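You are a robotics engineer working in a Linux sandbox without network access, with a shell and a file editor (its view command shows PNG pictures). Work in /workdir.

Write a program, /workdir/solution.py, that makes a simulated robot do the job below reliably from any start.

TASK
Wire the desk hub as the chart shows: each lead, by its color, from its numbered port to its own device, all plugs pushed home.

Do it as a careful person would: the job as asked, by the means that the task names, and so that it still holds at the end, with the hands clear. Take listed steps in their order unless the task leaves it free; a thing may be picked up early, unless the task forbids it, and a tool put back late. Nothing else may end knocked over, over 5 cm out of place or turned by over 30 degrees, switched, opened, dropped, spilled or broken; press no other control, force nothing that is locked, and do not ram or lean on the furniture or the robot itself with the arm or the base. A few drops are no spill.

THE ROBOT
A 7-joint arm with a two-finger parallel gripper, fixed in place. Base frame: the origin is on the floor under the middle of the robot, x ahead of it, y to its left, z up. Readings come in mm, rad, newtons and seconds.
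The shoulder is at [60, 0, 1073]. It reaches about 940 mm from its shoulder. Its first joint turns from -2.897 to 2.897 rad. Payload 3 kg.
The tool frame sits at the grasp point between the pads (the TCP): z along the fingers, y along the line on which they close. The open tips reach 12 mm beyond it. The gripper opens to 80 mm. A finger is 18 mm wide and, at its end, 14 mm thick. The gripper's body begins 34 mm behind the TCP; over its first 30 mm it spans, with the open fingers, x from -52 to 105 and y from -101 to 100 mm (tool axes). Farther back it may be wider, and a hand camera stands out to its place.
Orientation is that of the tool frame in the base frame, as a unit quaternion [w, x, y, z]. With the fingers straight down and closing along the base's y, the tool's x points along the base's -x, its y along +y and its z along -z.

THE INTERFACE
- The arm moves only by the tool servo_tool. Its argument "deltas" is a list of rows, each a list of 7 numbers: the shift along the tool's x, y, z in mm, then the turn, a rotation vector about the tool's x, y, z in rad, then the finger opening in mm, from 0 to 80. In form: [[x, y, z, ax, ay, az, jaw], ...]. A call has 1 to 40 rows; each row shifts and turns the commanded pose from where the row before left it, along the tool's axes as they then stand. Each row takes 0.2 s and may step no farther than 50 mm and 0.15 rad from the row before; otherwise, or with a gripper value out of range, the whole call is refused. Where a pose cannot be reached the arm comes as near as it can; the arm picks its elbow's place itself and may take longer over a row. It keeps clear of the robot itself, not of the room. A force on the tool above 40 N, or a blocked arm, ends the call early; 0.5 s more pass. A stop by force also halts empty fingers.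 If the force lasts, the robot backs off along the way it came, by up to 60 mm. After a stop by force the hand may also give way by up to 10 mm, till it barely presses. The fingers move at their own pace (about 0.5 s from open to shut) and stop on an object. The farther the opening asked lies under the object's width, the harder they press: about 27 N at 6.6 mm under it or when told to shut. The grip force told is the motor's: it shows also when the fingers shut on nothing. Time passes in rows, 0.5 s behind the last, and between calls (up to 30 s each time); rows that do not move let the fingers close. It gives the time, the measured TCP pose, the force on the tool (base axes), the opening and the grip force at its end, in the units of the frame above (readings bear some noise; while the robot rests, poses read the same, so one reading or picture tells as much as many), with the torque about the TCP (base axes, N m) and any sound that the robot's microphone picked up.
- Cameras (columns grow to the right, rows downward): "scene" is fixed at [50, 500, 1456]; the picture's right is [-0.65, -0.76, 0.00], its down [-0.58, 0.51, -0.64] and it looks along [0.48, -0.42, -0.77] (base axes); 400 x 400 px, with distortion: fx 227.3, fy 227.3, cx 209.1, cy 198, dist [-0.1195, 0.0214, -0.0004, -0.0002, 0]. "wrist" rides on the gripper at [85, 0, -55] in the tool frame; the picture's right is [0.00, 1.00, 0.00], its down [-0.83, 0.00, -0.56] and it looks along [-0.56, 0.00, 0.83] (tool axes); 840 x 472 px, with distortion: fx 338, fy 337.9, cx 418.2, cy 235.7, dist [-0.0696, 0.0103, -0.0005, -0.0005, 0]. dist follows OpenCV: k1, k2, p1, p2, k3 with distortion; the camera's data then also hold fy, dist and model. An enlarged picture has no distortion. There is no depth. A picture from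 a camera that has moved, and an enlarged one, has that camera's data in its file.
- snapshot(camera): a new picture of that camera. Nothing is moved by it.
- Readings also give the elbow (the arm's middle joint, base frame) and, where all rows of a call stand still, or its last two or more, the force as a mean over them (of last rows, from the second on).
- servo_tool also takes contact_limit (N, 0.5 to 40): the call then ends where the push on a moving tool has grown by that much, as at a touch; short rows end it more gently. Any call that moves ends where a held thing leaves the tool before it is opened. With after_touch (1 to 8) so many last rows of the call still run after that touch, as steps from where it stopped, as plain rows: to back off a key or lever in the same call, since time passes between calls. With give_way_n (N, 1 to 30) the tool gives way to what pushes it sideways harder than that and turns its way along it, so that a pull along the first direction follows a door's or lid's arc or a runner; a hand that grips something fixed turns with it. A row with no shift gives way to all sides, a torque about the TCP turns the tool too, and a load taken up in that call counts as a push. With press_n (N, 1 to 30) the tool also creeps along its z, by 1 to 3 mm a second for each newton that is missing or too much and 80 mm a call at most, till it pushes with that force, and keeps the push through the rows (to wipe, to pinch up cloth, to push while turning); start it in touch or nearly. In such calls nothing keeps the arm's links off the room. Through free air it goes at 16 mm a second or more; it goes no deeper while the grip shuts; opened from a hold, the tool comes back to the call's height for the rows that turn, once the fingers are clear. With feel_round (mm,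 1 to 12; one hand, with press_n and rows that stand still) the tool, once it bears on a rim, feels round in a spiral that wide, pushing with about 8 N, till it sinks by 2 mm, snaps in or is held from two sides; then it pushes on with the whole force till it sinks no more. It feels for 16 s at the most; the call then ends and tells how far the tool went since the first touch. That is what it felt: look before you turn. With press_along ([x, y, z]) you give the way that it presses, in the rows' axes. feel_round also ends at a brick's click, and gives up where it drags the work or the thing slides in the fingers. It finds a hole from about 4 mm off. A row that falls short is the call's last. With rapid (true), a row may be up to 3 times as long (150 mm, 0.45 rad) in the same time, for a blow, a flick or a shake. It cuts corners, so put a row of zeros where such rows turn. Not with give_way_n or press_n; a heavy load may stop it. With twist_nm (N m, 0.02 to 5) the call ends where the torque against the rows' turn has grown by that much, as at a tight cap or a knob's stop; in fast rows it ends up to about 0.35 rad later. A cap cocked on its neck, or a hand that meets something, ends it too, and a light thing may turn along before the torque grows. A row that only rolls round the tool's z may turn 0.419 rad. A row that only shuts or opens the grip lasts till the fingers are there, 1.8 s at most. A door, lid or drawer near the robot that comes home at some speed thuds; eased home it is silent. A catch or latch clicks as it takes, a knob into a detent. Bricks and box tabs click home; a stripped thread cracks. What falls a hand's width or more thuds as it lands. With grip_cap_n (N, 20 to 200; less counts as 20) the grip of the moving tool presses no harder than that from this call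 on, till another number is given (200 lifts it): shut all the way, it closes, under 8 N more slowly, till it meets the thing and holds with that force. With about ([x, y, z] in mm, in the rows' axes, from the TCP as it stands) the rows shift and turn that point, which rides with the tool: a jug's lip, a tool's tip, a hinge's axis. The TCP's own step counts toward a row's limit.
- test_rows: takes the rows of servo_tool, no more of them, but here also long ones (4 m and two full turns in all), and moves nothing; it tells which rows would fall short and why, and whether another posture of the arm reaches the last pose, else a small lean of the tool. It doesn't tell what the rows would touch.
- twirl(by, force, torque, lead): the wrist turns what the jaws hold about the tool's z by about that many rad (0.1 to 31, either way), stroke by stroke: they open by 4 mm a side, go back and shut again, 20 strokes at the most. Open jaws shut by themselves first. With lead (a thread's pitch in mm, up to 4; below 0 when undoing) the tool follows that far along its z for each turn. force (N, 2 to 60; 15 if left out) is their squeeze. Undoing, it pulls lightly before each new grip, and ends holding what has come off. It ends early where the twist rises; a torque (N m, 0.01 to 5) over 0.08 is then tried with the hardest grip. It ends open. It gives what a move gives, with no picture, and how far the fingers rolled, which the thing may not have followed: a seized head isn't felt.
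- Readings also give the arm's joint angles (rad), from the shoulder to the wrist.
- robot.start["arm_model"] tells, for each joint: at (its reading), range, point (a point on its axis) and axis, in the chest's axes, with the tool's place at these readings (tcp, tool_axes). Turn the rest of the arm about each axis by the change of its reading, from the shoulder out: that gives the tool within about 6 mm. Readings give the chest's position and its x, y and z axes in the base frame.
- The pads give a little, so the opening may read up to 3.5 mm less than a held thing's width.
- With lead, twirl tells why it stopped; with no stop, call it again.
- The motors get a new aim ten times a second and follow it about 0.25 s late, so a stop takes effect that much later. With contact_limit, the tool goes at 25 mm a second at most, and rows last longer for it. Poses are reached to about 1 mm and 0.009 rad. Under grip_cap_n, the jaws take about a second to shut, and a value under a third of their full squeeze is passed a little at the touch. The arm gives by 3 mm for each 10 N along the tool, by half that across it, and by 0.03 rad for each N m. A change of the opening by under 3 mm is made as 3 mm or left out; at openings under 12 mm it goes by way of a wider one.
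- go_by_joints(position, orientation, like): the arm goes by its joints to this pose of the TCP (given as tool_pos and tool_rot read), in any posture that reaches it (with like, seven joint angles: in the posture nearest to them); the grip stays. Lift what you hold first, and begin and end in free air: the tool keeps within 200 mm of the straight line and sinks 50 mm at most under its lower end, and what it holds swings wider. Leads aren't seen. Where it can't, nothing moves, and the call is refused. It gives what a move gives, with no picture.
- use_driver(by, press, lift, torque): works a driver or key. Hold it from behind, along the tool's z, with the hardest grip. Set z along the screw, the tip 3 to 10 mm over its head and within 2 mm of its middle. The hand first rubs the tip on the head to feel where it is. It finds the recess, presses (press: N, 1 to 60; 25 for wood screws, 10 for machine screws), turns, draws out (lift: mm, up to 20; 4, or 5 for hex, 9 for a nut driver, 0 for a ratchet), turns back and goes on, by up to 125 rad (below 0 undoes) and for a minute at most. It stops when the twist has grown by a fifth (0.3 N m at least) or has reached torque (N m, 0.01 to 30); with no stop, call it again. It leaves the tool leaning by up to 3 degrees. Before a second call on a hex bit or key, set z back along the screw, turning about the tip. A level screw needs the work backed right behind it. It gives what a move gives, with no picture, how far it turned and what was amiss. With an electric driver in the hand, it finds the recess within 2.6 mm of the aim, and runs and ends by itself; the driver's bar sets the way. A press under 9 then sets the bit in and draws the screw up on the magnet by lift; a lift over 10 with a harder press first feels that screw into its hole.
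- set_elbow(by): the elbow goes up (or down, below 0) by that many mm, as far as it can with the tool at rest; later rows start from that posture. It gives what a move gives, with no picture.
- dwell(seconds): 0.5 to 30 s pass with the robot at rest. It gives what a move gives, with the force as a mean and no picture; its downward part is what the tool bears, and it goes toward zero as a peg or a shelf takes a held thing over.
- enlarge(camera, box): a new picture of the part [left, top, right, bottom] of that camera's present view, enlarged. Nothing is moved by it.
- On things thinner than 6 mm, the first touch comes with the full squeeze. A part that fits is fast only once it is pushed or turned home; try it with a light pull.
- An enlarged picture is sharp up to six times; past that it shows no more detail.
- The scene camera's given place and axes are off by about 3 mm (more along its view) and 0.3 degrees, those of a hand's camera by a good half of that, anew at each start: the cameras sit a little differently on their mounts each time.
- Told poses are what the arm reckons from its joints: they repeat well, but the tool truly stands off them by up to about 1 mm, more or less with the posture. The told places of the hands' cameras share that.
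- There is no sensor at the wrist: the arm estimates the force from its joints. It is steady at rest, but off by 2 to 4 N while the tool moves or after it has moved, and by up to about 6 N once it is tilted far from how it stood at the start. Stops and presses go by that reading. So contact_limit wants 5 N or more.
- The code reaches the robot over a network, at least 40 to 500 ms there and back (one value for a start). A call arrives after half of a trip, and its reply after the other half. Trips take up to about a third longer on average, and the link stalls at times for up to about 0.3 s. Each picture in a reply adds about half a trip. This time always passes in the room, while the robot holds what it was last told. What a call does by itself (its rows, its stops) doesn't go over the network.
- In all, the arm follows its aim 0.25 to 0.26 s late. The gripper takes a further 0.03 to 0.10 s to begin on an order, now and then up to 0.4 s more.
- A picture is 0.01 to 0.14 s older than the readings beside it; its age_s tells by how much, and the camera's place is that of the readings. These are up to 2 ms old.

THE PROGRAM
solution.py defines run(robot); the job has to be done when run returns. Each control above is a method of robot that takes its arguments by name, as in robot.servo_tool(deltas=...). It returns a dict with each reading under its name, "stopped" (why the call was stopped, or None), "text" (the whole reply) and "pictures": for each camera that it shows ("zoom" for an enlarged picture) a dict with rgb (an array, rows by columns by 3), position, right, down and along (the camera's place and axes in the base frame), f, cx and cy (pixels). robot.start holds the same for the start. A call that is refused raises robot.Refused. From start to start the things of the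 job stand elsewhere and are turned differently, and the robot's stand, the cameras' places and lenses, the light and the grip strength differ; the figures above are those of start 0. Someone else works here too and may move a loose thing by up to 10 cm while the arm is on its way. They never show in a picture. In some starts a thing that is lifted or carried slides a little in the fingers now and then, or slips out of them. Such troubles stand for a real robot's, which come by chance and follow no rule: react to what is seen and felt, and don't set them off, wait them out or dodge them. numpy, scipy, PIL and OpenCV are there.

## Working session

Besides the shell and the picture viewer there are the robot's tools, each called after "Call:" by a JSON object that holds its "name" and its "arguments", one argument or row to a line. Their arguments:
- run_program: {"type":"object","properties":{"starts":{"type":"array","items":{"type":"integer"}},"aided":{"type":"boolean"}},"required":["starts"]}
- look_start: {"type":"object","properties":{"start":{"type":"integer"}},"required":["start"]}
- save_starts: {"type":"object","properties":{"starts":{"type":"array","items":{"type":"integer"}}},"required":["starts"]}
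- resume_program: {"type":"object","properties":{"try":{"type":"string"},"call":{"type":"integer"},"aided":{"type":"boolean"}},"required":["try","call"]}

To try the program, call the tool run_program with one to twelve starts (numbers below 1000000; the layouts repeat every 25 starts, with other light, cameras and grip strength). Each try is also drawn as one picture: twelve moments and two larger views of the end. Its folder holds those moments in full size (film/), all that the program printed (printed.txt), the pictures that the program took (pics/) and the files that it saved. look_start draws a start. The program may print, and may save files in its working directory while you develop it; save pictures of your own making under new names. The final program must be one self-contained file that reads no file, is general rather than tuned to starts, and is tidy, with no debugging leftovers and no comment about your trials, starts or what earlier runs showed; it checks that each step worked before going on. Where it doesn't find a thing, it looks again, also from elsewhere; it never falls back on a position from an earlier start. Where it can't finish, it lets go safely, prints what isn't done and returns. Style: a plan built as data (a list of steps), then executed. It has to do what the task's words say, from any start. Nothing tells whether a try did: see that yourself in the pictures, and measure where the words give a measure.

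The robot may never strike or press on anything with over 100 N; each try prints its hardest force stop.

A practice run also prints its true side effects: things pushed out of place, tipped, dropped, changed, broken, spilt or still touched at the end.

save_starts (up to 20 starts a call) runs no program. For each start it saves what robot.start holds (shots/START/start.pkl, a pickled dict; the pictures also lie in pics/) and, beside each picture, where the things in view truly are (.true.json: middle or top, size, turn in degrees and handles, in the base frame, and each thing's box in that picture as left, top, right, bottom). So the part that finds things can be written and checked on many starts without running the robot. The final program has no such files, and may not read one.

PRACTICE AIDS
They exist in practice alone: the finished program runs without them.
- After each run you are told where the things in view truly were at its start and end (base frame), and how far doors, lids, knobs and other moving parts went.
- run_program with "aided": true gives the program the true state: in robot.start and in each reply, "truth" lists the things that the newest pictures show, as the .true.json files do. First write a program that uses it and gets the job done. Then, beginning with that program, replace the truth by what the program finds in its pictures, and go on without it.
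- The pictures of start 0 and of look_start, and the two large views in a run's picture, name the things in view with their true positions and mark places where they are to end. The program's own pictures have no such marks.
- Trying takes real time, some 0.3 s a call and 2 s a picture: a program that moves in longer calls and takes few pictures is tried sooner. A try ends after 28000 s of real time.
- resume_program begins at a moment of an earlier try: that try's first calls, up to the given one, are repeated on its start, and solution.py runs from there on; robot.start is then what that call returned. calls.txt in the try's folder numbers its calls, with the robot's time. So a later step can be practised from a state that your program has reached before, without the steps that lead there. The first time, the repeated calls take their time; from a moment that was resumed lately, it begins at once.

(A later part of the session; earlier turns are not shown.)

```bash
cd /workdir && cat src/g_job.py
```

```text
# ---------------------------------------------------------------- the plan


@dataclass(frozen=True)
class Connect:
    """Push a lead's plug home in a socket."""
    color: str
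    socket: Socket

    def __str__(self):
        return f"{self.color} lead into {self.socket.name}"

    @property
    def plug(self):
        return self.color, self.socket.end


@dataclass(frozen=True)
class SetAside:
    """Lay the plug of a later step where no cord will come to lie on it."""
    step: Connect
    place: Pose


def future_cord(sockets):
    """The places over which a lead will run once it joins two sockets."""
    t, (a, b) = np.linspace(0, 1, 60)[:, None], (cord_start(level_pose(s.centre)) for s in sockets)
    arcs = [a + (b - a) * t * (0.6 + 0.4 * t * (3 - 2 * t)) - 4 * t * (1 - t) * [depth, 0] for depth in range(20, 200, 10)]
    arc = min(arcs, key=lambda arc: abs(np.linalg.norm(np.diff(arc, axis=0), axis=1).sum() - CORD_LENGTH))
    return np.vstack([np.linspace(a * [0, 1], a, 8, endpoint=False), arc, np.linspace(b, b * [0, 1], 8)[1:]])


def hindrance(cord, plug):
    """How much a cord would hinder taking a plug; most where it runs along it."""
    x, y, _ = plug.pose.inverse().apply(np.c_[cord, np.zeros(len(cord))]).T
    lengths = np.hypot(np.gradient(x), np.gradient(y)) + 2 * np.abs(np.gradient(x))
    return np.sum(lengths * np.exp(-((x + 18) / 32) ** 2 - (y / 28) ** 2)) / 50


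def order_steps(wiring, plugs):
    """The connections, in an order that lays few cords over waiting plugs and carries no plug across its fellow."""
    covers = {(a, b): sum(hindrance(future_cord(wiring[a]), plug) for plug in plugs.values() if plug.color == b)
              for a, b in permutations(wiring, 2)}
    steps = []
    for color in min(permutations(wiring), key=lambda order: sum(covers[pair] for pair in combinations(order, 2))):
        right, left = sorted(wiring[color], key=lambda socket: socket.y)
        ys = [plug.pose.p[1] for plug in plugs.values() if plug.color == color] or [0]
        leftward = left.y + right.y > 2 * np.mean(ys)
        steps += [Connect(color, socket) for socket in ((left, right) if leftward else (right, left))]
    return steps


def half_lead(pose):
    """The places that a loose plug and the straight cord behind it cover."""
    parts = grid([0, -15, -30], [-7, 7], [0]), grid(np.arange(-40, -200, -8), [0], [0])
    return pose.apply(np.vstack([part.reshape(-1, 3) for part in parts]))[:, :2]


def nearest(points, others):
    return np.linalg.norm(np.reshape(points, (-1, 1, 2)) - np.reshape(others, (-1, 2)), axis=-1).min(initial=np.inf)


def swung(pose, socket):
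    """A loose plug's pose once the lead's other end is in a socket: it stays where it is, but turns away from there."""
    away = middle_of(pose) - socket.centre
    bend = np.arccos(min(np.linalg.norm(away[:2]) / (CORD_LENGTH + 100), 1))
    yaw = np.sign(away[1]) * max(abs(heading(away)) - bend, 0)
    return pose_about(middle_of(pose), np.clip(yaw, -1.5, 1.5))


def place_options(arm, step, pose, other_socket, cords, others):
    """Where a step's plug may wait for its turn, with the cost of each place.

    By then these cords are laid, the other loose plugs have these poses, and the lead's other end may be in a socket.
    """
    lying, waiting = [half_lead(other) for other in others], [middle_of(other)[:2] for other in others]
    middles = grid(np.arange(-225, -50, 15), pose.p[1] + np.arange(-120, 121, 15), [PLUG_HEIGHT / 2]).reshape(-1, 3)
    middles = middles[(middles[:, 1] > -335) & (np.linalg.norm(middles - middle_of(pose), axis=1) > 25)]
    options = []
    for place in [pose] + [pose_about(middle, np.clip(pose.yaw, -0.3, 0.3)) for middle in middles]:
        middle = middle_of(place)[:2]
        cost = (max((54 if other_socket else 42) - nearest(middle, cords), 0) ** 2 / 40
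                + max(34 - nearest(middle, lying), 0) ** 2 / 40 + max(30 - nearest(half_lead(place), waiting), 0) / 5)
        if place is not pose:
            cost += 1.5 + np.linalg.norm(place.p - pose.p) / 100 + max(-195 - middle[0], 0) / 20
        options.append((cost, place))

    def will_do(place):
        poses = [place, swung(place, other_socket).shifted(x=15)] if other_socket else [place]
        return all(can_take(arm, taken, step.socket) for taken in poses)

    best = sorted(options[1:], key=lambda option: option[0])[:70]
    return [(options[0][0] + 8 * (not will_do(pose)), pose)] + [option for option in best if will_do(option[1])]


def plan_asides(arm, steps, plugs):
    """Which plugs have to be moved first, and where to, so that each lies free when its turn comes."""
    poses, asides = {key: on_desk(plug.pose) for key, plug in plugs.items()}, []
    leads = list(zip(steps[::2], steps[1::2]))
    for turn, lead in reversed(list(enumerate(leads))):
        if any(step.plug not in poses for step in lead):
            continue
        cords = [future_cord([step.socket for step in earlier]) for earlier in leads[:turn]]
        others = [pose for key, pose in poses.items() if key[0] != lead[0].color]
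        now = [poses[step.plug] for step in lead]
        side = np.sign(now[0].inverse().apply(now[1].p)[1])

        def cost(pair):
            (cost_a, a), (cost_b, b) = pair
            spacing = min(side * a.inverse().apply(middle_of(b))[1], -side * b.inverse().apply(middle_of(a))[1])
            return cost_a + cost_b + max(50 - spacing, 0) ** 2 / 30 + max(np.linalg.norm(a.p - b.p) - 110, 0) / 15

        pair = min(product(*(place_options(arm, step, pose, socket, cords, others)
                             for step, pose, socket in zip(lead, now, (None, lead[0].socket)))), key=cost)
        moves = [(nearest(middle_of(place)[:2], half_lead(now[1 - i])), SetAside(lead[i], place))
                 for i, (_, place) in enumerate(pair) if place is not now[i]]
        for _, aside in sorted(moves, key=lambda move: -move[0]):
            asides.append(aside)
            poses[aside.step.plug] = aside.place
    return asides


def make_plan(arm, wiring, plugs):
    steps = order_steps(wiring, plugs)
    return plan_asides(arm, steps, plugs) + steps


# ---------------------------------------------------------------- the job


class Job:
    def __init__(self, robot):
        self.arm = Arm(robot)
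        self.plugs = {}  # Each loose plug, by color and end, as it was last seen.
        self.pushed = set()  # Steps whose plug has been at its socket.
        self.seated = set()  # Those of them that are done.
        self.setbacks = Counter()  # Per step, how often its plug was too hard to get at.
        self.shifted = defaultdict(list)  # Per step, the places where its lead was taken to free the plug.
        self.pops_checked = 0

    @property
    def filled(self):
        return [step.socket for step in self.seated]

    # Getting to know the desk.

    def find_rig(self):
        """Look around for the hub, then measure the row of sockets; True once the arm works in rig axes."""
        arm = self.arm
        arm.leave_mast()
        start = heading(arm.pose.p - SHOULDER)
        for turn in (None, 20, -25, 50, -60, -95, -130, 90):
            if turn is None:
                view = View(arm.robot.start["pictures"]["wrist"])
            else:
                azimuth = np.clip(start + np.radians(turn) * (1 if start >= 0 else -1), -2.3, 1.8)
                arm.frame = STILL
                arm.travel(hand_round_base(azimuth, 400, 1063, 10))
                view = arm.picture()
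            contrast, rough = spot_hub(view)
            if contrast > 0.18 and self.measure_rig(rough):
                return True
        return False

    def measure_rig(self, rough):
        arm = self.arm
        arm.frame = rough
        stations = [(-150, 0, 240, 0, 20), (-110, 230, 140, 0, 20), (-110, 110, 140, -35, 20), (-110, 0, 140, 0, 20),
                    (-110, -110, 140, 35, 20), (-110, -230, 140, 0, 20)]
        views = []
        for x, y, z, yaw, tilt in stations:
            arm.travel(hand_pose([x, y, z], np.radians(yaw), tilt))
            views.append(arm.picture())
        shift, darkness = search_rig([view.moved(rough) for view in views[1::2]])
        if darkness < 0.25:
            return False
        arm.frame = rough @ shift
        for _ in range(2):
            arm.frame, arm.mount, seen = fit_rig(views, arm.frame, arm.mount)
        return len(seen) >= 10

    def read_wiring(self):
        for x, y, z, tilt in ((-190, 0, 330, 40), (-130, 50, 330, 42), (-130, -50, 300, 45), (-220, 0, 360, 35)):
            self.arm.travel(hand_pose([x, y, z], 0, tilt))
            wiring = read_chart(self.arm.look())
            if wiring:
                return wiring
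        return None

    def look_from(self, x, y, z, target_x):
        """A view of the desk with the camera at about this place, moved into the arm's range if need be."""
        arm = self.arm
        outward = np.r_[(arm.frame.R.T @ (arm.frame.apply([x, y, z]) - SHOULDER))[:2], 0]
        ways = (outward / np.linalg.norm(outward), np.array([0, 1, 0]))
        for shift, way in product(sorted(range(-300, 200, 10), key=abs), ways):
            place = [x, y, z] + shift * way
            tilt = np.clip(np.degrees(np.arctan2(target_x - place[0], z)) - 24, -15, 25)
            station = hand_pose(place, 0, tilt) @ level_pose(-CAMERA_PLACE)
            station = station.shifted(z=max(0, 155 - station.p[2]) if station.p[0] > -70 else 0)
            if station.apply([[0, 0, 0], [0, 0, -WRIST_BACK]])[:, 0].max() < 15 and arm.reaches(station, 15):
                arm.travel(station)
                break
        return arm.look()

    def sweep(self, rows, lanes):
        """Views of the desk from high up, row by row."""
        if self.arm.jaw < 70:
            self.arm.set_jaw(80)
        lanes = sorted(lanes, reverse=bool(self.arm.pose.p[1] > np.mean(lanes)))
        return [LeadView(self.look_from(x, y, 285, x + 100), self.filled)
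                for i, x in enumerate(rows) for y in lanes[::(-1) ** i]]

    def survey(self, rows):
        """Look over the whole desk and note where the loose plugs are; returns the views."""
        looks = self.sweep(rows, np.linspace(-320, 380, 6))
        for color in COLORS:
            self.note_plugs(looks, color, WORK_LOW, WORK_HIGH)
        return looks

    def note_plugs(self, looks, color, low, high):
        """Find a lead's loose plugs, tell them apart by width and former place, and return them."""
        loose = [(color, end) for end in PLUG_WIDTHS if all(step.plug != (color, end) for step in self.seated)]
        plugs = loose and find_plugs(looks, color, [PLUG_WIDTHS[end] for _, end in loose], low, high)[:len(loose)]
        if not plugs:
            return {}

        def doubt(plug, key):
            moved = np.linalg.norm(plug.pose.p - self.plugs[key].pose.p) if key in self.plugs else np.inf
            return abs(plug.width - PLUG_WIDTHS[key[1]]) + min(moved / 15, 1.5)

        pairs = zip(*linear_sum_assignment([[doubt(plug, key) for key in loose] for plug in plugs]))
        found = {loose[j]: plugs[i] for i, j in pairs}
        self.plugs.update(found)
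        return found

    def expect(self, step, pose):
        """Note where a step's plug should lie after it was moved."""
        self.plugs[step.plug] = Plug(step.color, on_desk(pose), step.socket.plug_width, 0.0)

    def locate(self, step):
        """Look closely at a step's plug, or search the desk for it; returns it, or None, and the last views."""
        survey = None
        for _ in range(5):
            if step.plug not in self.plugs:
                if survey:
                    break
                survey = self.survey((-150, -320))
                continue
            x, y, _ = place = middle_of(self.plugs[step.plug].pose)
            side = 90 if self.arm.pose.p[1] > y else -90
            looks = [LeadView(self.look_from(x + dx, y + dy, 205, x - 5), self.filled)
                     for dx, dy in ((-115, side), (-30, 0), (-115, -side))]
            plug = self.note_plugs(looks, step.color, *desk_round(place, 180)).get(step.plug)
            if not plug:
                del self.plugs[step.plug]
            elif np.linalg.norm(middle_of(plug.pose) - place) < 45:
                return plug, looks
        return None, survey or looks

    def other_end(self, step):
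        """The pose of the other plug of a step's lead, or None if it isn't known."""
        poses = [level_pose(done.socket.centre) for done in self.seated if done.color == step.color]
        poses += [plug.pose for key, plug in self.plugs.items() if key[0] == step.color and key != step.plug]
        return poses[0] if poses else None

    def check_seats(self):
        """Look at the plugs that were put in; strike off those that are gone and push home those that came loose."""
        sounds = self.arm.sounds
        self.pops_checked = sounds["pop"]
        lanes = np.linspace(-255, 255, 4)[::-1 if self.arm.pose.p[1] > 0 else 1]
        gaps = {}
        for lane in lanes:
            steps = [step for step in self.pushed if min(lanes, key=lambda y: abs(y - step.socket.y + 1)) == lane]
            if steps:
                look = LeadView(self.look_from(-55, lane, 225, -30))
                gaps.update({step: stand_out(look, step.color, step.socket) for step in steps})
        present = {step for step, gap in gaps.items() if gap is not None}
        for step in self.seated - present:
            self.expect(step, level_pose([-40, step.socket.y, 0]))
        self.seated = present
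        for step in sorted(present, key=gaps.get, reverse=True)[:3]:
            snap_missing = sounds["snap"] - sounds["pop"] < len(self.seated)
            if gaps[step] > (1.5 if snap_missing else 5.5):
                self.reseat(step, min(gaps[step], 8))
        return gaps

    # The steps.

    def set_aside(self, aside):
        """One attempt at moving a plug to its waiting place; True if it is seen to lie there already."""
        step, place = aside.step, aside.place
        plug, looks = self.locate(step)
        if plug and np.linalg.norm(middle_of(plug.pose) - middle_of(place)) < 18:
            return True
        taken = self.take(step, plug, looks, lambda hold: has_access(self.arm, place @ hold.hand, 28, self.filled))
        if taken:
            self.lay_down(step, taken[0], place, ASIDE_Z)
        return False

    def connect(self, step):
        """One attempt at a connection: take the plug and push it home, or else bring it to a better place."""
        plug, looks = self.locate(step)
        taken = self.take(step, plug, looks, lambda hold: seat_pose(self.arm, step.socket, hold))
        if not taken:
            return False
        hold, place = taken
        if not self.plug_in(step, hold):
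            desk = DeskMap(looks, step.color, plug, self.other_end(step))
            self.lay_down(step, hold, free_place(self.arm, desk, step.socket, hold, self.filled) or place, CARRY_Z)
            return False
        self.seated.add(step)
        del self.plugs[step.plug]
        self.let_go(step.socket.plug_width + 5)
        return True

    # Getting at a plug.

    def take(self, step, plug, looks, suits):
        """Grip a plug with a hold that suits; returns the hold and the plug's pose, or None with the hand clear."""
        arm, width = self.arm, step.socket.plug_width
        if not plug:
            self.free_plug(step, None, looks, np.inf)
            return None
        place, middle = on_desk(plug.pose), middle_of(plug.pose)
        clutter = DeskMap(looks, step.color, plug, None, *desk_round(middle, 110)).round_plug()
        hold, opening, crowd = choose_grip(arm, place, width, clutter, self.filled, suits)
        if crowd + 1.5 * self.setbacks[step] > 2 * (1 + len(self.shifted[step])):
            looks = looks + self.sweep([-320], middle[1] + np.array([-140, 0, 140]))
            if self.free_plug(step, plug, looks, crowd) or not hold:
                return None
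        if self.hover(place @ hold.hand, opening) and self.is_still_there(plug) and self.grasp(place @ hold.hand):
            x, _, z = place.inverse().apply(arm.pose.p)
            hold = Hold(-x, z, hold.tilt)
            if self.holds(width):
                if is_covered(plug, hold, clutter):
                    place = place @ level_pose([-32, 0, 0])
                    arm.push(arm.aim.shifted(*place.R @ [-32, 0, 1.5]), step=8, contact_limit=TUG)
                return hold, place
            if self.holds(PLUG_HEIGHT):
                self.turn_over(step, hold, place)
        self.setbacks[step] += 1
        self.let_go(opening, warily=True)
        return None

    def free_plug(self, step, plug, looks, crowd):
        """Slide a crowded plug, or pull it by its cord, to where it can be taken; False if no way is worth it.

        A plug that is hidden is traced from the lead's other end.
        """
        arm, tried = self.arm, self.shifted[step]
        desk = DeskMap(looks, step.color, plug, self.other_end(step))
        if not plug and not desk.fellow:
            return False
        pose, cord = (plug.pose, desk.trace(plug.pose)) if plug else desk.trace_back()
        worth = min(2 + 1.5 * crowd, 18) + 6 * self.setbacks[step]
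        slide = plug and choose_slide(arm, desk, step.socket, self.filled, tried, worth)
        pull = choose_pull(arm, desk, pose, cord, self.filled, tried, slide.cost - 1 if slide else worth)
        if not pull and not slide:
            self.setbacks[step] += np.isinf(crowd)
            return False
        self.setbacks[step] = 0
        tried.append((pull or slide).start.apply([0, 0, 12])[:2])
        self.expect(step, (self.pull(pull) if pull else self.slide(slide)) @ pose)
        return True

    def pull(self, shift):
        """Take a cord and draw it along; returns the motion that its plug is likely to have made."""
        arm, motion = self.arm, STILL
        if self.hover(shift.start, CORD_OPENING) and self.grasp(shift.start) and 0.8 < arm.width < 7:
            arm.push(shift.start.shifted(z=8), shift.end.shifted(z=8), step=5, contact_limit=0.8 * TUG)
            motion = on_desk(arm.pose) @ on_desk(shift.start).inverse()
            arm.push(arm.aim.shifted(z=-5), contact_limit=6)
        self.let_go(CORD_OPENING, warily=True)
        return motion

    def slide(self, shift):
        """Press the shut fingers on a plug and move them along; returns the motion that it is likely to have made."""
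        arm, motion = self.arm, STILL
        if self.hover(shift.start, 0) and arm.move(shift.start.shifted(z=12), step=15, within=1.5):
            arm.push(shift.start.shifted(z=-3), step=1.5, contact_limit=6)
            if arm.pose.p[2] < shift.start.p[2] + 6:
                arm.wipe(arm.aim.shifted(*shift.end.p - shift.start.p), 9)
                motion = level_pose(SLIDE_SHARE * (arm.pose.p - shift.start.p))
        self.let_go(0)
        return motion

    def hover(self, hand, opening):
        self.arm.travel(hand.shifted(z=130))
        self.arm.jaw = opening
        return self.arm.move(hand.shifted(z=65))

    def is_still_there(self, plug):
        top = plug.pose.apply(grid(np.linspace(-BODY_LENGTH + 4, -4, 6), [-3, 0, 3], [5]))
        look = LeadView(self.arm.look())
        mask, weight, _ = look.view.sample(top, look.evidence(plug.color)).T
        return (weight * (1 - mask)).mean() < 0.4

    def grasp(self, hand):
        """Lower the fingers to a pose on the desk and shut them; False if they didn't get there."""
        arm = self.arm
        if not arm.move(hand.shifted(z=16), step=15, within=1.2):
            return False
        arm.push(hand, step=2, contact_limit=6)
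        lacking = arm.pose.p[2] - hand.p[2]
        if lacking > 2.8:
            return False
        if arm.reading["stopped"]:
            arm.push(hand.shifted(z=max(lacking, 0) + 0.6))
        arm.set_jaw(0)
        return True

    def holds(self, width):
        return abs(self.arm.width + PAD_GIVE - width) < 1.0

    def lay_down(self, step, hold, place, height):
        """Carry the held plug to a place, with the TCP at this height, and let it go there."""
        arm, hand = self.arm, place @ hold.hand
        if arm.width > 1:
            self.carry(arm.aim.shifted(z=height - arm.aim.p[2]), hand.shifted(z=height - hand.p[2]))
            arm.push(arm.aim.shifted(z=hand.p[2] + 0.5 - arm.aim.p[2]), step=4, contact_limit=6)
        self.expect(step, arm.pose @ hold.hand.inverse())
        self.let_go(max(arm.width + 8, 14))

    def turn_over(self, step, hold, place):
        """Tip a plug that stands on its edge onto its face, by letting it go aslant just over the desk."""
        arm, over = self.arm, place.shifted(z=44)
        aslant = over @ Pose(np.zeros(3), turn_about(0, (-1) ** self.setbacks[step] * np.radians(47))) @ hold.hand
        if clearance(aslant, 30, self.filled) > 5:
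            arm.move(over @ hold.hand, aslant, step=12, contact_limit=TUG)
        arm.set_jaw(30)
        arm.move(over.shifted(z=30) @ hold.hand)

    def let_go(self, opening, warily=False):
        """Open the fingers and draw the hand up and away from the faces; warily where a cord may have caught on them."""
        arm, limit = self.arm, {"contact_limit": 20} if warily else {}
        arm.set_jaw(max(opening, arm.width))
        up = arm.aim.shifted(x=-8 if arm.aim.p[2] > SOCKET_Z else 0, z=30)
        arm.move(up, step=10, **limit)
        arm.move(Pose(np.array([min(up.p[0] - 20, -70), up.p[1], 150]), up.R), **limit)
        arm.set_jaw(80)

    # Putting a plug in.

    def carry(self, *poses):
        """Take the held plug along a path; False if it slips out or its cord holds it back."""
        arm = self.arm
        for pose in poses:
            for _ in range(3):
                start = arm.aim
                if arm.move(pose, step=20, contact_limit=TUG):
                    break
                if arm.width < 9:
                    return False
                if np.linalg.norm(arm.force) > 0.8 * TUG:
                    arm.push(between(arm.aim, start, min(1, 30 / (apart(arm.aim, start)[0] + 1))), step=10)
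            else:
                return False
        return True

    def way_over(self, step, start, goal):
        """The hand's poses between two places; high, as far as the cord allows, where other plugs wait below."""
        fellow, way = self.other_end(step) or start, [start]
        ys = start.p[1], goal.p[1], fellow.p[1]
        if any(min(ys) - 20 < plug.pose.p[1] < max(ys) + 20 and plug.color != step.color for plug in self.plugs.values()):
            for pose in (between(start, goal, share) for share in (0.25, 0.5, 0.75, 1)):
                span = np.linalg.norm(pose.p[:2] - cord_start(fellow))
                height = np.sqrt(np.clip((CORD_LENGTH - 40) ** 2 - span ** 2, CARRY_Z ** 2, HIGH_Z ** 2))
                way.append(pose.shifted(z=height - CARRY_Z))
        return [start] + [pose for pose in way[1:] if self.arm.reaches(pose)] + [goal]

    def plug_in(self, step, hold):
        """Carry the held plug to its socket and push it home; True once it has snapped in."""
        arm, socket = self.arm, step.socket
        seat = seat_pose(arm, socket, hold) or level_pose(socket.centre)
        raised = Pose(np.array([min(arm.aim.p[0], -85), arm.aim.p[1], CARRY_Z]), arm.aim.R)
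        before = seat.shifted(x=-65) @ hold.hand
        way = self.way_over(step, raised, before.shifted(z=CARRY_Z - before.p[2]))
        if not self.carry(arm.aim.shifted(z=14), *way, seat.shifted(x=-33, z=22) @ hold.hand):
            return False
        for attempt in range(3):
            if not (self.carry(seat.shifted(x=-33, z=-7) @ hold.hand) and self.holds(socket.plug_width)):
                break
            home = self.line_up(step, seat, hold)
            if not home:
                break
            arm.move(home.shifted(x=-socket.tip - 4), step=8, within=0.7)
            self.pushed.add(step)
            if self.push_home(home, feel=attempt > 0):
                return True
            arm.push(arm.aim.shifted(x=-25), step=4)
        if arm.width > 1:
            arm.move(arm.aim.shifted(x=-30, z=20), step=12, contact_limit=TUG)
        return False

    def line_up(self, step, seat, hold):
        """The hand's pose with the plug home, from a close-up of plug and socket; None if the plug is held askew."""
        arm, socket = self.arm, step.socket
        view, expected = arm.look(HAND_BOX), arm.pose @ hold.hand.inverse()
        held, middle = fit_held_plug(view, step.color, socket, expected), sight_socket(view, socket, 3.0)
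        if not held:
            return None
        slip = expected.inverse() @ held
        home = Pose(seat.p if middle is None else (seat.p + 2 * middle) / 3, seat.R) @ held.inverse() @ arm.pose
        straight = abs(slip.p[0]) < 8 and abs(slip.p[2]) < 4 and apart(slip, STILL)[1] < np.radians(12)
        return home if straight and clearance(home, socket.plug_width) > 0.5 else None

    def push_home(self, home, feel):
        """Push the held plug straight in, after feeling for the socket if so told; True once it snaps."""
        arm, snaps, rest = self.arm, self.arm.sounds["snap"], self.arm.force[0]
        if feel:
            arm.feel_round(10)
        for depth in (6, 11):
            push = max(rest - arm.force[0], 0)
            if push < 27:
                arm.push(Pose(np.r_[home.p[0] + depth, arm.aim.p[1:]], home.R), step=2, contact_limit=32 - push)
            if arm.sounds["snap"] > snaps:
                break
        if arm.force[0] < -7:
            arm.push(arm.aim.shifted(x=0.17 * (arm.force[0] + 5)))
        return arm.sounds["snap"] > snaps

    def reseat(self, step, gap):
        """Take a plug that stands out of its socket and push it home."""
        arm, hold, opening = self.arm, Hold(26, 8, 29), step.socket.plug_width + 5
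        home = (seat_pose(arm, step.socket, hold) or level_pose(step.socket.centre)) @ hold.hand
        arm.travel(home.shifted(x=-45, z=110))
        arm.jaw = opening
        if arm.move(home.shifted(x=-gap - 5, z=35)) and arm.move(home.shifted(x=-gap), step=4, contact_limit=6):
            arm.set_jaw(0)
            if self.holds(step.socket.plug_width):
                self.push_home(home, feel=False)
        self.let_go(opening)

    def execute(self, plan):
        """Go through the plan, coming back to connections that failed or came undone; returns those still open."""
        for aside in (step for step in plan if isinstance(step, SetAside)):
            any(self.set_aside(aside) for _ in range(3))
        waiting = connections = [step for step in plan if isinstance(step, Connect)]
        failures = Counter()
        for _ in range(2 * len(connections)):
            step = min(waiting, key=failures.__getitem__)
            done = any(self.connect(step) for _ in range(5))
            failures[step] += not done
            if not done or self.arm.sounds["pop"] > self.pops_checked or len(self.seated) == len(connections):
                self.check_seats()
            waiting = [step for step in connections if step not in self.seated]
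            if all(failures[step] >= 3 for step in waiting):
                break
        return waiting


def run(robot):
    job = Job(robot)
    wiring = job.find_rig() and job.read_wiring()
    if not wiring:
        print("Not done: the hub or its chart was not found; no lead is plugged in.")
        return
    job.survey([-255])
    missing = job.execute(make_plan(job.arm, wiring, job.plugs))
    job.look_from(-230, 0, 330, -60)
    print("Not done: " + "; ".join(map(str, missing)) if missing else "All six leads are plugged in.")
```

```bash
cd /workdir && cat src/d_leads.py src/d2_hand.py src/d3_map.py
```

```text
# ---------------------------------------------------------------- finding plugs


@dataclass(frozen=True)
class Plug:
    """Plug axes: x toward its tip, z up, the origin in the middle of its body's front."""
    color: str
    pose: Pose
    width: float
    misfit: float


def middle_of(plug_pose):
    return plug_pose.apply([-BODY_LENGTH / 2, 0, 0])


def pose_about(middle, yaw):
    """The pose of a level plug with its middle at this point."""
    return level_pose(middle, yaw) @ level_pose([BODY_LENGTH / 2, 0, 0])


class LeadView:
    """How much each pixel of a rig-frame view shows each lead's color, and where that can be told."""

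    def __init__(self, view, seated=()):
        self.view = view
        rows, cols = view.rgb.shape[:2]
        pixels = grid(np.arange(0.0, rows, 4), np.arange(0.0, cols, 4))[..., ::-1] + 1.5
        rays = view.rays(pixels)
        on_desk = (view.pose.p - rays * view.pose.p[2] / np.minimum(rays[..., 2:], -1e-3))[..., :2]
        desk = view.clear(pixels) & ((on_desk > WORK_LOW) & (on_desk < WORK_HIGH)).all(-1)
        self.known = cv2.resize(np.float32(desk), (cols, rows))
        for socket in seated:
            blank_out(self.known, view, level_pose(socket.centre), plug_parts(socket.plug_width, 1.5)[:2])

        def shrunk(image):
            return cv2.resize(image, desk.shape[::-1], interpolation=cv2.INTER_AREA)

        self.desk_color = np.median(shrunk(view.rgb)[desk], 0)
        rgb = cv2.GaussianBlur(view.rgb, (0, 0), 0.7) / self.desk_color
        self.masks = color_masks(rgb)
        colored, gray = sum(self.masks.values()), np.float32(rgb.mean(-1))
        bare = desk & ~ndimage.binary_dilation(shrunk(colored) > 0.1, iterations=2)
        filled = shrunk(gray)[tuple(ndimage.distance_transform_edt(~bare, return_indices=True)[1])]
        kernel = 2 * round(5 * view.focal[0] / view.pose.p[2]) + 5
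        level = cv2.resize(np.float32(cv2.medianBlur(np.uint8((100 * filled).clip(1, 255)), kernel)), (cols, rows))
        self.masks["white"] = ((100 * gray / level - 1.15) / 0.3).clip(0, 1) * (1 - colored)
        self.any_lead = colored + self.masks["white"]

    def evidence(self, color):
        """Per pixel: the color's mask, and the weight it has where no other lead or thing is in the way."""
        mask = self.masks[color]
        return np.dstack([mask, self.known * (1 - 2 * (self.any_lead - mask)).clip(0, 1), self.known])


def color_masks(rgb):
    hue, saturation = hue_and_saturation(rgb)
    nearest = np.argmin([np.abs(wrap(hue - HUES[name])) for name in HUES], 0)
    return {name: np.float32(nearest == i) * np.float32(2 * saturation / SATURATIONS[name] - 0.5).clip(0, 1)
            for i, name in enumerate(HUES)}


def color_maps(looks, color, points):
    """How much all views, and the views on average, show the color at these points; half where it is hidden."""
    mask, weight, known = np.moveaxis([look.view.sample(points, look.evidence(color)) for look in looks], -1, 0)
    in_sight = known.sum(0) > 1.5
    hull = (1 - weight * (1 - mask)).min(0) * (0.5 + 0.5 * weight.max(0))
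    return hull * in_sight, ((weight * mask).sum(0) + 0.05) / (weight.sum(0) + 0.1) * in_sight


def plug_scores(top, cord, cells, yaws):
    """How well two maps of a color, at the height of plugs and of cords, show a plug at each cell and heading."""
    spins = np.array([turn_about(2, yaw)[:2, :2].T for yaw in yaws])

    def share(image, xs, ys):
        probes = grid(np.array(xs) + BODY_LENGTH / 2, ys).reshape(-1, 2)
        return sample(image, (cells[:, None, None] + probes @ spins)[..., ::-1]).mean(-1)

    body, behind = np.linspace(-BODY_LENGTH + 2, -2, 6), -BODY_LENGTH - np.array([5, 9, 13, 17, 21])
    freer, fuller = np.sort([share(top, body, [y]) for y in (-12, 12)], 0)
    return (share(top, body, [-5, 0, 5]) - 0.55 * freer - 0.2 * fuller - 0.5 * share(top, [3, 5], [-6.5, 6.5])
            - 0.5 * share(top, behind[:2], [-7, 7]) + 0.5 * share(cord, behind, [0])
            - 0.3 * share(cord, [14, 18, 22], [0]) + 0.05 * np.cos(yaws))


def guess_plugs(looks, color, low, high):
    """Level poses between two corners on the desk where the color has a plug's shape, each with its score."""
    points = grid(*(np.arange(a - 50.0, b + 50.0) for a, b in zip(low, high)), [PLUG_HEIGHT / 2])[:, :, 0]
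    top = color_maps(looks, color, points + 4.5 * UP)[0]
    cord = cv2.dilate(color_maps(looks, color, points + UP)[1], np.ones((3, 3)))
    guesses, yaws = [], np.radians(np.arange(0, 360, 5))
    for _ in range(3):
        cells = np.argwhere((cv2.blur(top, (9, 9)) > 0.55)[50:-50, 50:-50]) + 50
        cells = cells[cells.sum(1) % 2 == 0][:3000]
        scores = plug_scores(top, cord, cells, yaws) if len(cells) else np.zeros((1, 1))
        if scores.max() < 0.8:
            break
        cell, turn = np.unravel_index(scores.argmax(), scores.shape)
        middle = points[tuple(cells[cell])]
        guesses.append((scores.max(), pose_about(middle, yaws[turn])))
        top[(np.abs((points - middle) @ turn_about(2, yaws[turn])) < [20, 9.5, 1]).all(-1)] = 0
    return guesses


def bevelled_box(xs, half_width, half_height, bevel=0.9):
    corners = grid(xs, [-half_width, half_width], [-half_height, half_height]).reshape(-1, 3)
    inward = -np.sign(corners - corners.mean(0)) * bevel
    return np.vstack([corners + inward * (1 - axis) for axis in np.eye(3)])


def plug_parts(width, margin=0.0):
    """The corners of a plug's body, strain relief and tip."""
    parts = ((-BODY_LENGTH, 0, width / 2, PLUG_HEIGHT / 2), (-BODY_LENGTH - RELIEF_LENGTH, 2 - BODY_LENGTH, 3.8, 3.8),
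             (-2, 10, 6.2, 2.4))
    return [bevelled_box([rear - margin, front + margin], y + margin, z + margin) for rear, front, y, z in parts]


def blank_out(image, view, pose, parts):
    for part in parts:
        corners = view.project(pose.apply(part))
        if corners.min() > -500:
            cv2.fillConvexPoly(image, cv2.convexHull(np.int32(corners.round())), 0)


def coverage(view, points, pixels, softness=0.7):
    """How much the outline of a convex solid covers these pixels."""
    corners = view.project(points)
    corners = corners[cv2.convexHull(np.float32(corners), returnPoints=False)[:, 0]]
    normals = (np.roll(corners, -1, 0) - corners) @ [[0, -1], [1, 0]]
    normals /= np.linalg.norm(normals, axis=1, keepdims=True) + 1e-9
    outside = (pixels @ normals.T - (corners * normals).sum(1)).max(1)
    return 1 / (1 + np.exp(np.clip(outside / softness, -30, 30)))


def color_patches(looks, color, pose, margin, neighbours=()):
    """Per view, the pixels round a plug at this pose that no other lead or plug hides, with the color's mask there."""
    patches, around = [], pose.apply(bevelled_box([-BODY_LENGTH - margin, 6], 13.5, 8))
    for look in looks:
        corners = look.view.project(around)
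        if look.view.inside(corners).any() and corners.min() > -500:
            pixels = grid(*(np.arange(a, b, 1.5) for a, b in zip(corners.min(0), corners.max(0)))).reshape(-1, 2)
            mask, weight, _ = sample(look.evidence(color), pixels).T
            keep = (weight > 0.5) & (coverage(look.view, around, pixels) > 0.5)
            for other, part in product(neighbours, plug_parts(PLUG_WIDTHS["wide"], 2.5)[:2]):
                keep &= coverage(look.view, other.apply(part), pixels) < 0.5
            patches.append((look.view, pixels[keep], mask[keep]))
    return patches


def outline_misses(patches, color, pose, width):
    """Per pixel, how much more of the color shows than a plug explains. Of white, only the top is sure to show."""
    body, relief, tip = plug_parts(width)
    sure, maybe = (body[body[:, 2] > 0], [body, relief, tip]) if color == "white" else (body, [body, relief])
    misses = [np.zeros(0)]
    for view, pixels, mask in patches:
        most = np.max([coverage(view, pose.apply(part), pixels) for part in maybe], 0)
        misses.append(mask - np.clip(mask, coverage(view, pose.apply(sure), pixels), most))
    return np.concatenate(misses)


def fit_plug(looks, color, guess, neighbours, widths):
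    """The plug, of one of these widths, whose outline agrees best with the color in all views."""
    patches, usual, spread = color_patches(looks, color, guess, 6, neighbours), np.mean(widths) - 0.6, 0.4 + np.ptp(widths)

    def residuals(values):
        misses = outline_misses(patches, color, guess @ small_pose(values), values[6])
        return np.r_[misses, values[2:5] / [1.2, 0.06, 0.06], (values[6] - usual) / spread]

    fit = least_squares(residuals, [0] * 6 + [usual], x_scale=[1, 1, 1, 0.1, 0.1, 0.05, 1], ftol=1e-3, max_nfev=15)
    return Plug(color, guess @ small_pose(fit.x), fit.x[6] + 0.6, np.mean(fit.fun ** 2))


def find_plugs(looks, color, widths, low=WORK_LOW, high=WORK_HIGH):
    """The loose plugs of a color, the surest first."""
    guesses, plugs = guess_plugs(looks, color, low, high), []
    for score, pose in guesses:
        neighbours = [other for _, other in guesses[:2] if other is not pose and apart(other, pose)[0] < 60]
        plugs.append((score, fit_plug(looks, color, pose, neighbours, widths)))
    plugs = [(score - 5 * plug.misfit, plug) for score, plug in plugs if 9 < plug.width < 21 and plug.pose.p[2] < 20]
    return [plug for score, plug in sorted(plugs, key=lambda entry: -entry[0]) if score > 0.75]


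def stand_out(look, color, socket):
    """How far a plug stands out of its socket, counting its skew as well; None if it isn't in it."""
    patches = color_patches([look], color, level_pose(socket.centre), 16)
    options = list(product(np.arange(-2, 12, 0.5), (0, -5, 5, -10, 10, -17, 17)))
    poses = [level_pose(socket.centre - [gap, 0, 0], np.radians(skew)) for gap, skew in options]
    misses = [np.sum(outline_misses(patches, color, pose, socket.plug_width - 0.6) ** 2) for pose in poses]
    gap, skew = options[np.argmin(misses)]
    shown = sum(np.sum(mask ** 2) for _, _, mask in patches)
    stand_out.info = gap, skew, min(misses) / (shown + 1e-9)
    return gap + max(abs(skew) - 5, 0) if min(misses) < 0.22 * shown else None


def fit_held_plug(view, color, socket, expected):
    """The pose of the plug between the fingers, from its edges in a close-up; None where they don't show."""
    rgb = cv2.GaussianBlur(view.rgb, (0, 0), 1.6) + 20
    hue, saturation = hue_and_saturation(rgb / np.median(rgb, (0, 1)))
    bright = np.log(rgb.min(-1))
    tinted = np.cos(2 * wrap(hue - HUES[color]).clip(-1, 1)) * saturation if color in HUES else bright / 2
    tinted = (tinted / 0.13 - 0.3).clip(0, 1) if color in HUES else tinted
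    tinted_or_glaring = np.maximum(tinted, view.rgb.max(-1) > 235)
    off_socket = np.ones_like(bright)
    blank_out(off_socket, view, level_pose(socket.centre), [grid([0], [-12, 12], [-socket.size[1] / 2 - 2.2, 12]).reshape(-1, 3)])

    def edge(axis, side):
        step = np.tanh(np.linalg.norm(np.gradient(np.log(rgb), axis=axis), axis=-1) / 0.05)
        falls = [-side * np.gradient(cv2.GaussianBlur(np.float32(image), (0, 0), 4), axis=axis)
                 for image in (tinted_or_glaring, tinted, bright)]
        return step * np.maximum((10 * falls[0]).clip(0.08, 1), (8 * np.maximum(*falls[1:])).clip(0, 0.35))

    half, rear, top = socket.plug_width / 2, 1.5 - BODY_LENGTH, PLUG_HEIGHT / 2
    edges = [(edge(0, 1) * (0.3 + 0.7 * off_socket), grid([-1.3], np.linspace(2.5 - half, half - 2.5, 5), [top])),
             (edge(0, -1), grid([rear], [2 - half, 3.5 - half, half - 3.5, half - 2], [-top]))]
    for side in (-1, 1):
        edges.append((edge(1, side), np.array([[rear, side * half, z] for z in (-3, -1, 1, 3)]
                                              + [[x, side * (half - 0.4), top - 1.3] for x in (-3, -6)])))
    best, steps = np.zeros(4), np.array([1.5, 0.35, 0.35, np.radians(1)])
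    for reach in ((8, 6, 22, 15), (4, 4, 4, 4), (4, 4, 4, 4)):
        *shifts, pitches = (middle + step * np.arange(-n, n + 1) for middle, step, n in zip(best, steps, reach))
        shifts = grid(*shifts).reshape(-1, 3)
        strengths = np.array([[view.sample(expected.apply(shifts[:, None] + points.reshape(-1, 3) @ turn_about(1, pitch).T),
                                           slope).mean(-1) for slope, points in edges] for pitch in pitches])
        scores = np.sqrt(strengths).mean(1) - 0.006 * np.linalg.norm(shifts, axis=1) - 0.3 * np.abs(pitches)[:, None]
        i, j = np.unravel_index(scores.argmax(), scores.shape)
        best, steps = np.r_[shifts[j], pitches[i]], steps / 3
    fit_held_plug.info = best, strengths[i, :, j]
    return expected @ Pose(best[:3] - [0, 0, EDGE_BLOOM], turn_about(1, best[3])) if strengths[i, :, j].min() > 0.02 else None


# ---------------------------------------------------------------- mapping the cords


def desk_round(place, reach):
    """The corners of the searched part of the desk within reach of a place."""
    return np.maximum(place[:2] - reach, WORK_LOW), np.minimum(place[:2] + reach, WORK_HIGH)


def cord_start(plug_pose):
    return plug_pose.apply([-BODY_LENGTH - RELIEF_LENGTH, 0, 0])[:2]


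class DeskMap:
    """What lies on or over the desk round a lead that is to be taken; its plug, if known, is left out.

    The lead's other plug has the pose fellow, if that is known.
    """

    def __init__(self, looks, color, plug, fellow, low=WORK_LOW, high=WORK_HIGH):
        self.plug, self.fellow, self.low = plug, fellow, np.array(low)
        points = grid(*(np.arange(a, b, MAP_CELL) for a, b in zip(low, high)), MAP_HEIGHTS)
        own = COLORS.index(color)
        votes = np.zeros((len(COLORS) + 3, *points.shape[:-1]), np.uint8)  # Unseen, bare, the plug, then each color.
        for look in looks:
            off_plug = np.ones_like(look.known)
            if plug:
                blank_out(off_plug, look.view, plug.pose, plug_parts(plug.width, 2.0))
            masks = [cv2.dilate(look.masks[name], np.ones((3, 3))) for name in COLORS]
            layers = [np.zeros_like(off_plug), off_plug * (np.max(masks, 0) < 0.5), (1 - off_plug) / 2]
            layers += [mask * off_plug if name in (color, "white") else mask for name, mask in zip(COLORS, masks)]
            labels = np.uint8(np.where(look.known > 0.5, np.argmax(layers, 0), 0))
            labels = sample(labels, look.view.project(points), cv2.INTER_NEAREST)
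            votes += labels == np.arange(len(votes)).reshape(-1, 1, 1, 1)
        empty, colored = votes[1] + votes[2] * (MAP_HEIGHTS > PLUG_HEIGHT), votes[3:]
        taken = (colored >= 2) & (4 * empty <= colored.sum(0))
        if plug:
            x, y, z = np.moveaxis(plug.pose.inverse().apply(points), -1, 0)
            taken &= ~((x < 1) & (x > -BODY_LENGTH - 1) & (np.abs(y) < plug.width / 2 + 1) & (z < PLUG_HEIGHT / 2 + 1))
        self.places = points[:, :, 0, :2]
        self.own, self.foreign = taken[own], np.delete(taken, own, 0).any(0)
        in_sight = sum(look.view.sample(points[:, :, 0], look.known) > 0.5 for look in looks) >= 2
        at_fellow = np.linalg.norm(self.places - middle_of(fellow)[:2], axis=-1) < 20 if fellow else False
        things = ndimage.binary_opening(self.foreign.any(-1) | self.own.any(-1) & at_fellow, np.ones((2, 2)))
        self._room = np.float32(ndimage.distance_transform_edt(np.pad(in_sight & ~things, 1))[1:-1, 1:-1] * MAP_CELL)

    def _at(self, image, places):
        return sample(np.float32(image), ((places - self.low) / MAP_CELL)[..., ::-1])

    def _tops(self, taken):
        return np.c_[self.places[taken.any(-1)], (taken[taken.any(-1)] * MAP_HEIGHTS).max(-1)]

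    def room(self, places):
        """How far these places are from the other leads and plugs, and from what can't be seen."""
        return self._at(self._room, places)

    def span(self, places):
        """How far these places are from where the cord leaves the lead's other plug."""
        return np.linalg.norm(places - (cord_start(self.fellow) if self.fellow else places), axis=-1)

    def round_plug(self):
        """The tops of all that is near the plug, but for the cord right behind it."""
        x, y = np.moveaxis((self.places - self.plug.pose.p[:2]) @ turn_about(2, self.plug.pose.yaw)[:2, :2], -1, 0)
        own = self.own.copy()
        own[(x < -BODY_LENGTH) & (x > -75) & (np.abs(y) < 1 - x / 8), :5] = False
        return self._tops((own | self.foreign) & (np.hypot(x, y) < 100)[..., None])

    def round_cord(self, stretch):
        """The tops of all that is near a stretch of the lead's cord, but for that stretch."""
        near = np.abs(self.places - stretch.mean(0)).max(-1) < 60
        own = self.own & near[..., None]
        own[near, :5] &= np.linalg.norm(self.places[near][:, None] - stretch, axis=-1).min(1)[:, None] > 8
        return self._tops(own | self.foreign & near[..., None])

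    def lies_flat(self, places):
        return self._at(cv2.blur(np.float32(self.own[..., :2].any(-1)), (3, 3)), places) > 0.6

    def trace(self, plug_pose):
        """The course of the lead's cord, a place each CORD_STEP, from one of its plugs on as far as it shows."""
        layers = ((self.own[..., :2], 1.0), (self.own, 0.75), (self.foreign, 0.4))
        shown = np.max([weight * cv2.GaussianBlur(np.float32(taken.any(-1)), (0, 0), 1.3) for taken, weight in layers], 0)
        turns = np.radians([-22, -12, -5, 0, 5, 12, 22])
        paths, yaws = cord_start(plug_pose)[None, None], np.array([plug_pose.yaw + np.pi])
        scores, best = np.zeros(1), (0.0, paths[0])
        for _ in range(round(CORD_LENGTH / CORD_STEP)):
            yaws = yaws[:, None] + turns
            places = paths[:, -1, None] + CORD_STEP * unit(yaws)
            fresh = (np.linalg.norm(places[:, :, None] - paths[:, None, :-3], axis=-1) > 6).all(-1)
            scores = (scores[:, None] + fresh * self._at(shown, places) - 0.42 - 2 * turns ** 2).ravel()
            places, yaws, order = places.reshape(-1, 2), yaws.ravel(), np.argsort(-scores)
            firsts = np.unique(np.c_[places / 2, yaws / 0.15].round()[order], axis=0, return_index=True)[1]
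            keep = order[np.sort(firsts)[:250]]
            paths = np.concatenate([paths[keep // len(turns)], places[keep, None]], 1)
            scores, yaws = scores[keep], yaws[keep]
            best = max(best, (scores[0], paths[0]), key=lambda entry: entry[0])
        return best[1]

    def trace_back(self):
        """The likely pose of a hidden plug and the course of its cord, from the lead's other plug."""
        cord = self.trace(self.fellow)
        yaw = heading(cord[-1] - cord[-5]) if len(cord) > 4 else self.fellow.yaw + np.pi
        hidden = CORD_STEP * np.arange(1, CORD_LENGTH / CORD_STEP + 2 - len(cord))
        cord = np.vstack([cord, cord[-1] + hidden[:, None] * unit(yaw)])[::-1]
        return level_pose([*cord[0] + (BODY_LENGTH + RELIEF_LENGTH) * unit(yaw), 0], yaw), cord
```

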